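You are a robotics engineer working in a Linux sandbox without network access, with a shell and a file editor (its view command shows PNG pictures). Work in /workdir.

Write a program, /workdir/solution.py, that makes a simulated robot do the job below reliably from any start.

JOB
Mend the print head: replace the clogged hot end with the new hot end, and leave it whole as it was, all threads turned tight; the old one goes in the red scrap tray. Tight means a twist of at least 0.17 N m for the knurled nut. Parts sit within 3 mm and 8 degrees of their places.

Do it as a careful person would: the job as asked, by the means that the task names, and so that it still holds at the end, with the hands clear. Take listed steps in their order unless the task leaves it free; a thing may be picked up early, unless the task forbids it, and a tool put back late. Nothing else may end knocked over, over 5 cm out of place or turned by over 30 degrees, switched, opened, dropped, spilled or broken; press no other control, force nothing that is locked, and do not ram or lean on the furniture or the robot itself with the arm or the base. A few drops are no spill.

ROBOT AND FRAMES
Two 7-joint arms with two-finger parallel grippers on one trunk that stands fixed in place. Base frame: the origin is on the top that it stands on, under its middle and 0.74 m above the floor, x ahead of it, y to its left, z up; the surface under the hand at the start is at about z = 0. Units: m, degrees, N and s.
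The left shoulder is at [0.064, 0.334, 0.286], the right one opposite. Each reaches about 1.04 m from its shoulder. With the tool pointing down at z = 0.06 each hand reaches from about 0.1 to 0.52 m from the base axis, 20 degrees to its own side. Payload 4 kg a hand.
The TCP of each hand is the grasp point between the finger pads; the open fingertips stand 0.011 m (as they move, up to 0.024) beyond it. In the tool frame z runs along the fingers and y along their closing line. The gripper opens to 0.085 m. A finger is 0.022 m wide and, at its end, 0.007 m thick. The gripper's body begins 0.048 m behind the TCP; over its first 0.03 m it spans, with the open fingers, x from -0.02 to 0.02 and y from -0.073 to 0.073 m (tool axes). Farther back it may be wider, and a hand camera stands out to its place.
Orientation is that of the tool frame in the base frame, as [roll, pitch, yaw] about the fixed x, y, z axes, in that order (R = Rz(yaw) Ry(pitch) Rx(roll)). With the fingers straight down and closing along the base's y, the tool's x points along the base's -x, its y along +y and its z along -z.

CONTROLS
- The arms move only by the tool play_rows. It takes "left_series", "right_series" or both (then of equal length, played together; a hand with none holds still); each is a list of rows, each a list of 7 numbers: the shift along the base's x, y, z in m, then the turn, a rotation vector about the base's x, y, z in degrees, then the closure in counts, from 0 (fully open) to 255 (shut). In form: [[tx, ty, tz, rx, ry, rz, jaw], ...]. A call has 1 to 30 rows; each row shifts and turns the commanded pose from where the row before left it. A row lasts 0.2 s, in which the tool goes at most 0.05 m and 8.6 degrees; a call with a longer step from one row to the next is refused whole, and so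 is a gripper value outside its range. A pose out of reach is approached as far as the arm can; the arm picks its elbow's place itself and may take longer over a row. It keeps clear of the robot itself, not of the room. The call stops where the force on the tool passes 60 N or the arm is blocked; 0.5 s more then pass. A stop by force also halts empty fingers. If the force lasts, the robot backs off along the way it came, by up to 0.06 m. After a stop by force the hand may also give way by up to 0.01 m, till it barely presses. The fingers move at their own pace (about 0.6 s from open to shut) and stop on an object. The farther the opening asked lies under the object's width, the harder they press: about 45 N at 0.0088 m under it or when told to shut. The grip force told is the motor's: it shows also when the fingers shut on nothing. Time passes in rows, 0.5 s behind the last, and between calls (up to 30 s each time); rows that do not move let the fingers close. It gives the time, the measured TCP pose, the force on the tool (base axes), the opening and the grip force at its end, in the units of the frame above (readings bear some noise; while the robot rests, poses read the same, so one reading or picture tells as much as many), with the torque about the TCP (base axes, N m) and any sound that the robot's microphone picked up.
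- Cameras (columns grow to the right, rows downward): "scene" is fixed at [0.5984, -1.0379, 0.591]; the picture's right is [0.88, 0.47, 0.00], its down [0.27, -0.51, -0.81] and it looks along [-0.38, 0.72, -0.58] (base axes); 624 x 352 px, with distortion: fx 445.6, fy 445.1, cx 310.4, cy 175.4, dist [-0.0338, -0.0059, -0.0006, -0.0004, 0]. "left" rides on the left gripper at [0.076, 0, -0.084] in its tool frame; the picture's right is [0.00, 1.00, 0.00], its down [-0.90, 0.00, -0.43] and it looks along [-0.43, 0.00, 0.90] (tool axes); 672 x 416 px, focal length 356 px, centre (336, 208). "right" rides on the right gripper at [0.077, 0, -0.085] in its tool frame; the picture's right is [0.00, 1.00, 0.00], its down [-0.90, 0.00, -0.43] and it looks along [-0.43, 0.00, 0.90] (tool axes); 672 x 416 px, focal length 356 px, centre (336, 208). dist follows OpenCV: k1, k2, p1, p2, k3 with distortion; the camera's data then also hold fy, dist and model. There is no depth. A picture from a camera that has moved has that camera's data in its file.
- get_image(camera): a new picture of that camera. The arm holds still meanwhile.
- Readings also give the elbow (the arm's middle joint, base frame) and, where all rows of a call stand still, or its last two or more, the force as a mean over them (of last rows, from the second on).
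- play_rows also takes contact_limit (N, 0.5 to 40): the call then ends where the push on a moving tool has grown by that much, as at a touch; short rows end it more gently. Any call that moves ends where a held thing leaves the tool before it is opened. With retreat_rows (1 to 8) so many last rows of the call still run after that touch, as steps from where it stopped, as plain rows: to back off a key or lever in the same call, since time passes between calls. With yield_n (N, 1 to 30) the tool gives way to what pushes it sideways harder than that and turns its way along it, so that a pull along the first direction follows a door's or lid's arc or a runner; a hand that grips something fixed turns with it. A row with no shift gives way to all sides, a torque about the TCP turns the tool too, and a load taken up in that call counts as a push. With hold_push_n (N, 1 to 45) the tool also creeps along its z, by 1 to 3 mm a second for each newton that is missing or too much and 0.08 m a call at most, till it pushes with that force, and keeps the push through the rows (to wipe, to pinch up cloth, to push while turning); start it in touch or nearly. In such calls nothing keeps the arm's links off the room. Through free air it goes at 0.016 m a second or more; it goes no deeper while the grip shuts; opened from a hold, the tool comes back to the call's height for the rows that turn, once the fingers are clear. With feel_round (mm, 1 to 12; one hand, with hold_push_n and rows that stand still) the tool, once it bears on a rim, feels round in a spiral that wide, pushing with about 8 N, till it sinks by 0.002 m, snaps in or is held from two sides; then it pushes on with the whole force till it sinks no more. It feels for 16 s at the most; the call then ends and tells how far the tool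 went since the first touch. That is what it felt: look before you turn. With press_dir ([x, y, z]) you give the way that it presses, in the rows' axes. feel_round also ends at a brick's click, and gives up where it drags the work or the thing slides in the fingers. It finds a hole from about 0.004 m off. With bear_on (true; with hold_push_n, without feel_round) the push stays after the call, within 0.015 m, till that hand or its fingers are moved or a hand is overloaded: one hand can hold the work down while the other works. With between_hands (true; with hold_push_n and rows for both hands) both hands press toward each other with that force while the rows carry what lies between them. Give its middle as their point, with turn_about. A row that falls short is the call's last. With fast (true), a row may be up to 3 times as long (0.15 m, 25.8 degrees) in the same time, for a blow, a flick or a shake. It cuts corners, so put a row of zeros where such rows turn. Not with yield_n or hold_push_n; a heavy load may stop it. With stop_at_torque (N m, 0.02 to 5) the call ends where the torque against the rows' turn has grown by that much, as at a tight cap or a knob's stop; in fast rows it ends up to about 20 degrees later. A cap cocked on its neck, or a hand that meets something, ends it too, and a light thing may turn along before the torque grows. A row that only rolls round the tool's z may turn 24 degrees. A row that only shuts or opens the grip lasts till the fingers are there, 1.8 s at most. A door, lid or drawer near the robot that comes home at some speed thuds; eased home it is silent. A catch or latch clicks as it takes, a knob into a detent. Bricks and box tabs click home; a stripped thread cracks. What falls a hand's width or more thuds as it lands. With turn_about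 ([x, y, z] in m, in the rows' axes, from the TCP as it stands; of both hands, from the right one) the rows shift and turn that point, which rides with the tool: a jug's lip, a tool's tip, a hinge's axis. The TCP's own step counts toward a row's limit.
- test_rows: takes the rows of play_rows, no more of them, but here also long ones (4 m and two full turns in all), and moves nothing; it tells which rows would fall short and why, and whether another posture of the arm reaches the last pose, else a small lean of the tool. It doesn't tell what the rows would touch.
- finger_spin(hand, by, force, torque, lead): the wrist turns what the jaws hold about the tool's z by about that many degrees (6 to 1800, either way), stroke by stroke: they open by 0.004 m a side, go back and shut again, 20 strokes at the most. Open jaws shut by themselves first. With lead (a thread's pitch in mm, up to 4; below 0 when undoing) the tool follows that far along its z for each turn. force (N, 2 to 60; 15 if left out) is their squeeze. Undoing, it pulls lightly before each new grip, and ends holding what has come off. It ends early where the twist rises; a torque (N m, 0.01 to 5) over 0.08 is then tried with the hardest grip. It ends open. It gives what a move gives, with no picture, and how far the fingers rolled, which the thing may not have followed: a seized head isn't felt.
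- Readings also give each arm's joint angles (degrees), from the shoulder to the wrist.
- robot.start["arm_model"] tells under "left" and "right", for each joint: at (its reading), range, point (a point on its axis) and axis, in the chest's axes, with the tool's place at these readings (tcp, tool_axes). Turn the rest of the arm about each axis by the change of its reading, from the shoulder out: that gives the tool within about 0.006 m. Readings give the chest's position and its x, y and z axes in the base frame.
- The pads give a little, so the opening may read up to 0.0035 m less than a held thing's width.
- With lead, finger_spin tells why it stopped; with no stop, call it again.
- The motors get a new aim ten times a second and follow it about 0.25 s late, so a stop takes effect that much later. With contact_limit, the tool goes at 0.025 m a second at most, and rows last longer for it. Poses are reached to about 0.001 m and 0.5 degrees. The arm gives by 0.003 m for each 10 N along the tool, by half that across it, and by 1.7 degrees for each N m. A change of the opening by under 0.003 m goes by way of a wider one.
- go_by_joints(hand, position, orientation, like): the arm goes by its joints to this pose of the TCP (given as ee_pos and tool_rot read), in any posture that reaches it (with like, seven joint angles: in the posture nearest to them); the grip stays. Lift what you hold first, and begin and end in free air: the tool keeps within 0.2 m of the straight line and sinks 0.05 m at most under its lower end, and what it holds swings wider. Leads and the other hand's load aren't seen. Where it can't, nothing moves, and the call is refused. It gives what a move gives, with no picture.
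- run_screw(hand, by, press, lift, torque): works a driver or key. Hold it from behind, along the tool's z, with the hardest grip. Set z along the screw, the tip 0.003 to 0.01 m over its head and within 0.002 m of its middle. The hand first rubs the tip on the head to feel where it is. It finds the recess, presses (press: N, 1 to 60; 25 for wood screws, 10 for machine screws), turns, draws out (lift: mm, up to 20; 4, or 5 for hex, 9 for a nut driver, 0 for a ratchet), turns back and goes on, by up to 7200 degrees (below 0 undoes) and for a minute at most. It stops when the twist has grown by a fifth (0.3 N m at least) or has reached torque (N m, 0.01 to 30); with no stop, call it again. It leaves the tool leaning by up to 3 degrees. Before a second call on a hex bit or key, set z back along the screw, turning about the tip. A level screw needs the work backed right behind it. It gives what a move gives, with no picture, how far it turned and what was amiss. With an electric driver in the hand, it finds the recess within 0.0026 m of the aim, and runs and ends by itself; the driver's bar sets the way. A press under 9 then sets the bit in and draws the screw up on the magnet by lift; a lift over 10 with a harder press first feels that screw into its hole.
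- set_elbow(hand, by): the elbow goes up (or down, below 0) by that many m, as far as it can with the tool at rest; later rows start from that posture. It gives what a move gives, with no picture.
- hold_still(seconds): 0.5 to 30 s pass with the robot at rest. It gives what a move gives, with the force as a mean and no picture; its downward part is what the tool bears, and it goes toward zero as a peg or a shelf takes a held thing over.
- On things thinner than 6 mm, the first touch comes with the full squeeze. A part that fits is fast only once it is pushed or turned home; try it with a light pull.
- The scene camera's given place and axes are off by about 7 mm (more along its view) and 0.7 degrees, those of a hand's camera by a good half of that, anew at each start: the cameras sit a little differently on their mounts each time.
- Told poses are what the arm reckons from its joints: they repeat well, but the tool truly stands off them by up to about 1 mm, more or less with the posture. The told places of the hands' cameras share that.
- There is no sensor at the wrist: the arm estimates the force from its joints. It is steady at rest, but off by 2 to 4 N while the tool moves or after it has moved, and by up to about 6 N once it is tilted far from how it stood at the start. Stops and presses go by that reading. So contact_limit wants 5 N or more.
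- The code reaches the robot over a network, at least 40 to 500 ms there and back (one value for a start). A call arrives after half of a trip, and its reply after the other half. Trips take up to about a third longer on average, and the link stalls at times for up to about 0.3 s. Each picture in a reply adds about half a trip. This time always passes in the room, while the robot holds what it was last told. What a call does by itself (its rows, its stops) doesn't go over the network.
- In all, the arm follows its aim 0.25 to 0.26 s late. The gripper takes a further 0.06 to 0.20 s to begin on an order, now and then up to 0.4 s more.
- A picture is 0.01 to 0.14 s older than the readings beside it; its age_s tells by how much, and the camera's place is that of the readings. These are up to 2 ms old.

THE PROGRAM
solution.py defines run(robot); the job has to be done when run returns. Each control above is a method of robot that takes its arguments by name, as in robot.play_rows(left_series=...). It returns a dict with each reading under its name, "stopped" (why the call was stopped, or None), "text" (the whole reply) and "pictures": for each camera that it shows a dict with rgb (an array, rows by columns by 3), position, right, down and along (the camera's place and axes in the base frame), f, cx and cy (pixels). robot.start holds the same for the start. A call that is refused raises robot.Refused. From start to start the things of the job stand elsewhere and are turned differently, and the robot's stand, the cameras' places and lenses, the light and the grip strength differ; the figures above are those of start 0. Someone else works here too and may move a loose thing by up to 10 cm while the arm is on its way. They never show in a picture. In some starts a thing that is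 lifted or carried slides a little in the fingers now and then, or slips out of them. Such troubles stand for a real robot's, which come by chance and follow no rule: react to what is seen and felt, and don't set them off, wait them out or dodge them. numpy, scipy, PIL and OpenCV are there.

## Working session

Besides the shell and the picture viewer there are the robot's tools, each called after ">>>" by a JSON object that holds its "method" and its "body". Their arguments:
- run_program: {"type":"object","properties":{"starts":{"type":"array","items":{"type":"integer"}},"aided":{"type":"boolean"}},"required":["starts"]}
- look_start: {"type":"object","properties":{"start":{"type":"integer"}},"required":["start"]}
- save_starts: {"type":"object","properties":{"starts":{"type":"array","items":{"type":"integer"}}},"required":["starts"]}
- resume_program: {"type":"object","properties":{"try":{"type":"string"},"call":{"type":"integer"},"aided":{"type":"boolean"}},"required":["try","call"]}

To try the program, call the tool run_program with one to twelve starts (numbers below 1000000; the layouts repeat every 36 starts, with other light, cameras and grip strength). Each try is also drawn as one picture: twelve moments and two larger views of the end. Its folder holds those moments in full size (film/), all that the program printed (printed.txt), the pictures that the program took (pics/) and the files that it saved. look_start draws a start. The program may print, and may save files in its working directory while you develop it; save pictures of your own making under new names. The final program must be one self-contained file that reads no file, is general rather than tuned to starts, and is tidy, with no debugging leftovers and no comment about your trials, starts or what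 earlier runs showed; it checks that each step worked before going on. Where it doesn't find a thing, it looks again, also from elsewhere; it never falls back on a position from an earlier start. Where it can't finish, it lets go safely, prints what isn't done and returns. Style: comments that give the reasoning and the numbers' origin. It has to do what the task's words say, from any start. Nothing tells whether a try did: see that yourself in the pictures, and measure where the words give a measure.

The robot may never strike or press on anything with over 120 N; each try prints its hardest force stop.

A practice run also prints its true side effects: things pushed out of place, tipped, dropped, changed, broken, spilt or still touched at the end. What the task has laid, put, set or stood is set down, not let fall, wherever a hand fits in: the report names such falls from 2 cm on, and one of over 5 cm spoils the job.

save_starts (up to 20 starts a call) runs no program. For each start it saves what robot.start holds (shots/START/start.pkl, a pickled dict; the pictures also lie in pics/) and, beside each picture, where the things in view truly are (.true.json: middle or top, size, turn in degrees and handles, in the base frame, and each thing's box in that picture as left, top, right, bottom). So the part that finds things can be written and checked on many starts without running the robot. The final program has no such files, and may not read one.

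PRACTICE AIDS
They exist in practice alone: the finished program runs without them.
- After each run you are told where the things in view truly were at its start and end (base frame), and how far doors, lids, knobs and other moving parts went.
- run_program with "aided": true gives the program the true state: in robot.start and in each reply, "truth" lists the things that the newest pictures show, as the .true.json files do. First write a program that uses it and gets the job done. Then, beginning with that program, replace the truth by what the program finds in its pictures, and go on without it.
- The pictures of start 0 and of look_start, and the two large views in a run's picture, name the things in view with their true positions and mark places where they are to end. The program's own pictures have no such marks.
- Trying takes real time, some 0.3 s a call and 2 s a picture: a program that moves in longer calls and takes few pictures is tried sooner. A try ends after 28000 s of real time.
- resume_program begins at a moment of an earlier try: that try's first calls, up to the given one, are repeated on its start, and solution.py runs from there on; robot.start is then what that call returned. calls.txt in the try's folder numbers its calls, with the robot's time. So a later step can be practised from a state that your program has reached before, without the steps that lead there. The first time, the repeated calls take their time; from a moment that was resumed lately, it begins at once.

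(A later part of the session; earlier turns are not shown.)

```bash
cd /workdir; head -2 runs/009_start24/printed.txt | cut -c1-900; tail -n +3 runs/009_start24/printed.txt | grep -v 'TXT [a-z_]* \["[a-z]* joints allow[^"]*"\]' | sed 's/left hand out of reach, approached as far as the arm can/OOR/; s/, "left joints allow[^"]*"//' | cut -c1-170 | head -70
```

```text
    TXT play_rows ["right joints allow a turn about the tool's z of: [80.0, -330.0]"] 1.0
    TXT test_rows ['every row is in reach'] None
{'stopped': None, 'text': 'every row is in reach', 'every row is in reach': '', 'truth': [{'name': 'hot end', 'centre': [0.359, -0.247, 0.008], 'size': [0.022, 0.068, 0.0
    TXT test_rows ['left hand would fall short: row 2, 3 (row 2: joint 4 at its end (1 is at the shoulder); short by 0.128 m and 25.0 degrees; no clear posture reaches th
{'stopped': None, 'text': 'left hand would fall short: row 2, 3 (row 2: joint 4 at its end (1 is at the shoulder); short by 0.128 m and 25.0 degrees; no clear posture rea
[ 2.61766630e-01 -2.78506977e-01 -9.89125810e-05] -45.07517848557891
at first nut [ 233.  -278.6  108.9] hd -116.5 tilt 0.1 w 0.0363 F [ 0.5 -1.3  1. ] T [ 0.11 -0.01  0.11] 
    TXT finger_spin ['fingers rolled: -761.0', 'strokes: 6'] 121.8
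spin [ 233.9 -278.8  110.8] hd 103.5 tilt 0.6 w 0.0343 F [ 1.6 -0.2 -1.2] T [ 0.03  0.09 -0.21] 
    TXT finger_spin ['fingers rolled: -720.0', 'strokes: 5'] 190.6
spin [ 233.6 -278.6  112. ] hd 103.4 tilt 0.5 w 0.0339 F [ 0.4 -0.5  0.4] T [0.22 0.1  0.03] 
    TXT finger_spin ['fingers rolled: -720.0', 'strokes: 5', 'stopped: it has come off its thread and is still held'] 257.2
spin [ 233.3 -279.1  119.1] hd 103.4 tilt 0.4 w 0.0218 F [ 1.3 -0.7 -0.9] T [ 0.24  0.15 -0.13] it has come off its thread and is still held
lifted [ 233.7 -279.5  139.7] hd 103.4 tilt 0.4 w 0.0218 F [ 1.  -1.8 -0.5] T [ 0.4   0.09 -0.19] 
    TXT play_rows ['OOR: row 25 (row 25: the arm would meet the other arm; short by 0.003 m and 7.0 degrees)'] 268.8
    TXT play_rows ['OOR: row 1 (row 1: the arm would meet the other arm; short by 0.004 m and 8.0 degrees)'] 269.6
    TXT play_rows ['OOR: row 1 (row 1: the arm would meet the other arm; short by 0.004 m and 8.0 degrees)'] 271.4
    TXT play_rows ['OOR: row 1 (row 1: the arm would meet the other arm; short by 0.004 m and 8.0 degrees)'] 273.3
    TXT play_rows ['OOR: row 1 (row 1: the arm would meet the other arm; short by 0.004 m and 8.0 degrees)'] 275.1
    TXT play_rows ['OOR: row 1 (row 1: the arm would meet the other arm; short by 0.006 m and 8.0 degrees)'] 277.0
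down [ 157.4 -225.8  134.7] hd -85.7 tilt 0.4 w 0.0218 F [ 0.4  0.1 -0.6] T [ 0.03  0.   -0.03] 
    TXT play_rows ["left joints allow a turn about the tool's z of: [0.0, -200.0]", 'heard: thud'] 308.4
    TXT play_rows ['OOR: row 1 (row 1: the arm would meet the other arm; short by 0.008 m and 0.0 degrees)'] 310.2
at second nut [ 289.8 -278.5  108.8] hd -116.9 tilt 0.0 w 0.0359 F [ 0.8 -1.   0.2] T [ 0.12  0.17 -0.05] 
    TXT finger_spin ['fingers rolled: -761.0', 'strokes: 6'] 394.8
spin [ 290.2 -278.3  110.4] hd 102.7 tilt 0.6 w 0.0343 F [ 0.1 -0.5  0.6] T [ 0.12  0.21 -0.16] 
    TXT finger_spin ['fingers rolled: -720.0', 'strokes: 5'] 463.8
spin [ 290.2 -279.   111.9] hd 102.5 tilt 0.5 w 0.0339 F [-0.2  0.   0.2] T [-0.11 -0.15 -0.08] 
    TXT finger_spin ['fingers rolled: -720.0', 'strokes: 5', 'stopped: it has come off its thread and is still held'] 531.4
spin [ 290.  -278.2  118.6] hd 102.3 tilt 0.4 w 0.0218 F [ 0.7 -0.7 -0.6] T [ 0.27  0.02 -0.09] it has come off its thread and is still held
lifted [ 289.7 -278.1  139.4] hd 102.3 tilt 0.4 w 0.0218 F [ 0.7  0.5 -1. ] T [ 0.07  0.08 -0.13] 
down [ 139.8 -110.2   26.8] hd 102.3 tilt 0.3 w 0.0218 F [0.5 0.3 2.7] T [ 0.09 -0.08 -0.07] 
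at fan guard [ 261.1 -278.8   95.9] hd -135.1 tilt 0.2 w 0.0624 F [ 0.3 -1.  -0.6] T [ 0.12  0.02 -0.05] 
shut [ 261.1 -278.8   96.1] hd -135.1 tilt 0.2 w 0.0499 F [ 0.5 -0.8  0.6] T [ 0.08  0.05 -0.05] 
lifted [ 261.4 -278.2  116.3] hd -135.1 tilt 0.2 w 0.0499 F [ 0.7 -1.1 -0.2] T [ 0.27  0.06 -0.11] 
down [130.  -30.3  23. ] hd -135.1 tilt 0.3 w 0.0499 F [ 0.5 -0.5  4.7] T [ 0.37  0.03 -0.12] 
at fan [ 261.7 -278.4   81.7] hd -134.6 tilt 0.2 w 0.0628 F [ 0.4 -0.5 -0.3] T [0.14 0.01 0.01] 
shut [ 261.6 -278.6   82.1] hd -134.6 tilt 0.2 w 0.0499 F [ 0.  -0.2  0.4] T [ 0.11 -0.08 -0.03] 
lifted [ 262.1 -278.   103. ] hd -134.6 tilt 0.2 w 0.0499 F [ 0.5 -0.8 -0.8] T [ 0.17  0.06 -0.07] 
down [200.2 -90.   24.1] hd -134.7 tilt 0.2 w 0.0499 F [-0.7  1.   4.2] T [ 0.19 -0.02 -0.04] 
at clamp [ 261.9 -277.9   60.5] hd -135.1 tilt 0.5 w 0.064 F [-0.1  0.   0. ] T [ 0.03 -0.02 -0.08] 
shut [ 261.8 -277.9   61. ] hd -135.1 tilt 0.5 w 0.0519 F [ 0.6  0.5 -0.2] T [-0.09  0.06 -0.11] 
lifted [ 261.6 -277.9   81.9] hd -135.1 tilt 0.5 w 0.0519 F [ 0.2  0.3 -0.2] T [ 0.12 -0.06 -0.22] 
down [210.1 -10.4  25. ] hd -135.1 tilt 0.5 w 0.0519 F [ 0.1 -0.3  3.9] T [ 0.17 -0.02 -0.09] 
at clogged hot end [ 261.5 -278.4   64.8] hd -135.3 tilt 0.2 w 0.0519 F [ 0.7 -1.1 -0.3] T [0.32 0.21 0.04] 
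shut [ 261.4 -278.4   65.1] hd -135.3 tilt 0.2 w 0.0519 F [ 0.3 -1.  -0.5] T [0.29 0.13 0.02] 
lifted [ 261.2 -278.2   85.6] hd -135.3 tilt 0.1 w 0.0519 F [ 0.2 -0.3 -0.6] T [ 0.12 -0.07 -0.17] 
    TXT play_rows ['OOR: row 5 (row 5: the arm would meet the other arm; short by 0.008 m and 0.0 degrees)'] 726.7
    TXT play_rows ['OOR: row 1 (row 1: the arm would meet the other arm; short by 0.019 m and 0.0 degrees)'] 728.5
    TXT play_rows ['OOR: row 1 (row 1: the arm would meet the other arm; short by 0.02 m and 0.0 degrees)'] 730.4
    TXT play_rows ['OOR: row 1 (row 1: the arm would meet the other arm; short by 0.02 m and 0.0 degrees)'] 732.2
down [  60.7 -109.8   27.8] hd -135.3 tilt 0.4 w 0.0519 F [ 0.9 -1.7 -1. ] T [ 0.27  0.05 -0.11] 
    TXT play_rows ['OOR: row 8 (row 8: the arm would meet the other arm; short by 0.017 m and 0.0 degrees)'] 745.2
    TXT play_rows ['OOR: row 1 (row 1: the arm would meet the other arm; short by 0.018 m and 0.0 degrees)'] 747.1
    TXT play_rows ['OOR: row 1 (row 1: the arm would meet the other arm; short by 0.018 m and 0.0 degrees)'] 748.9
    TXT play_rows ['OOR: row 1 (row 1: the arm would meet the other arm; short by 0.018 m and 0.0 degrees)'] 750.7
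    TXT play_rows ['OOR: row 1 (row 1: the arm would meet the other arm; short by 0.012 m and 8.0 degrees)'] 754.6
    TXT play_rows ['OOR: row 1 (row 1: the arm would meet the other arm; short by 0.012 m and 8.0 degrees)'] 756.4
    TXT play_rows ['OOR: row 1 (row 1: the arm would meet the other arm; short by 0.012 m and 8.0 degrees)'] 758.3
    TXT play_rows ['OOR: row 1 (row 1: the arm would meet the other arm; short by 0.012 m and 8.0 degrees)'] 760.1
```

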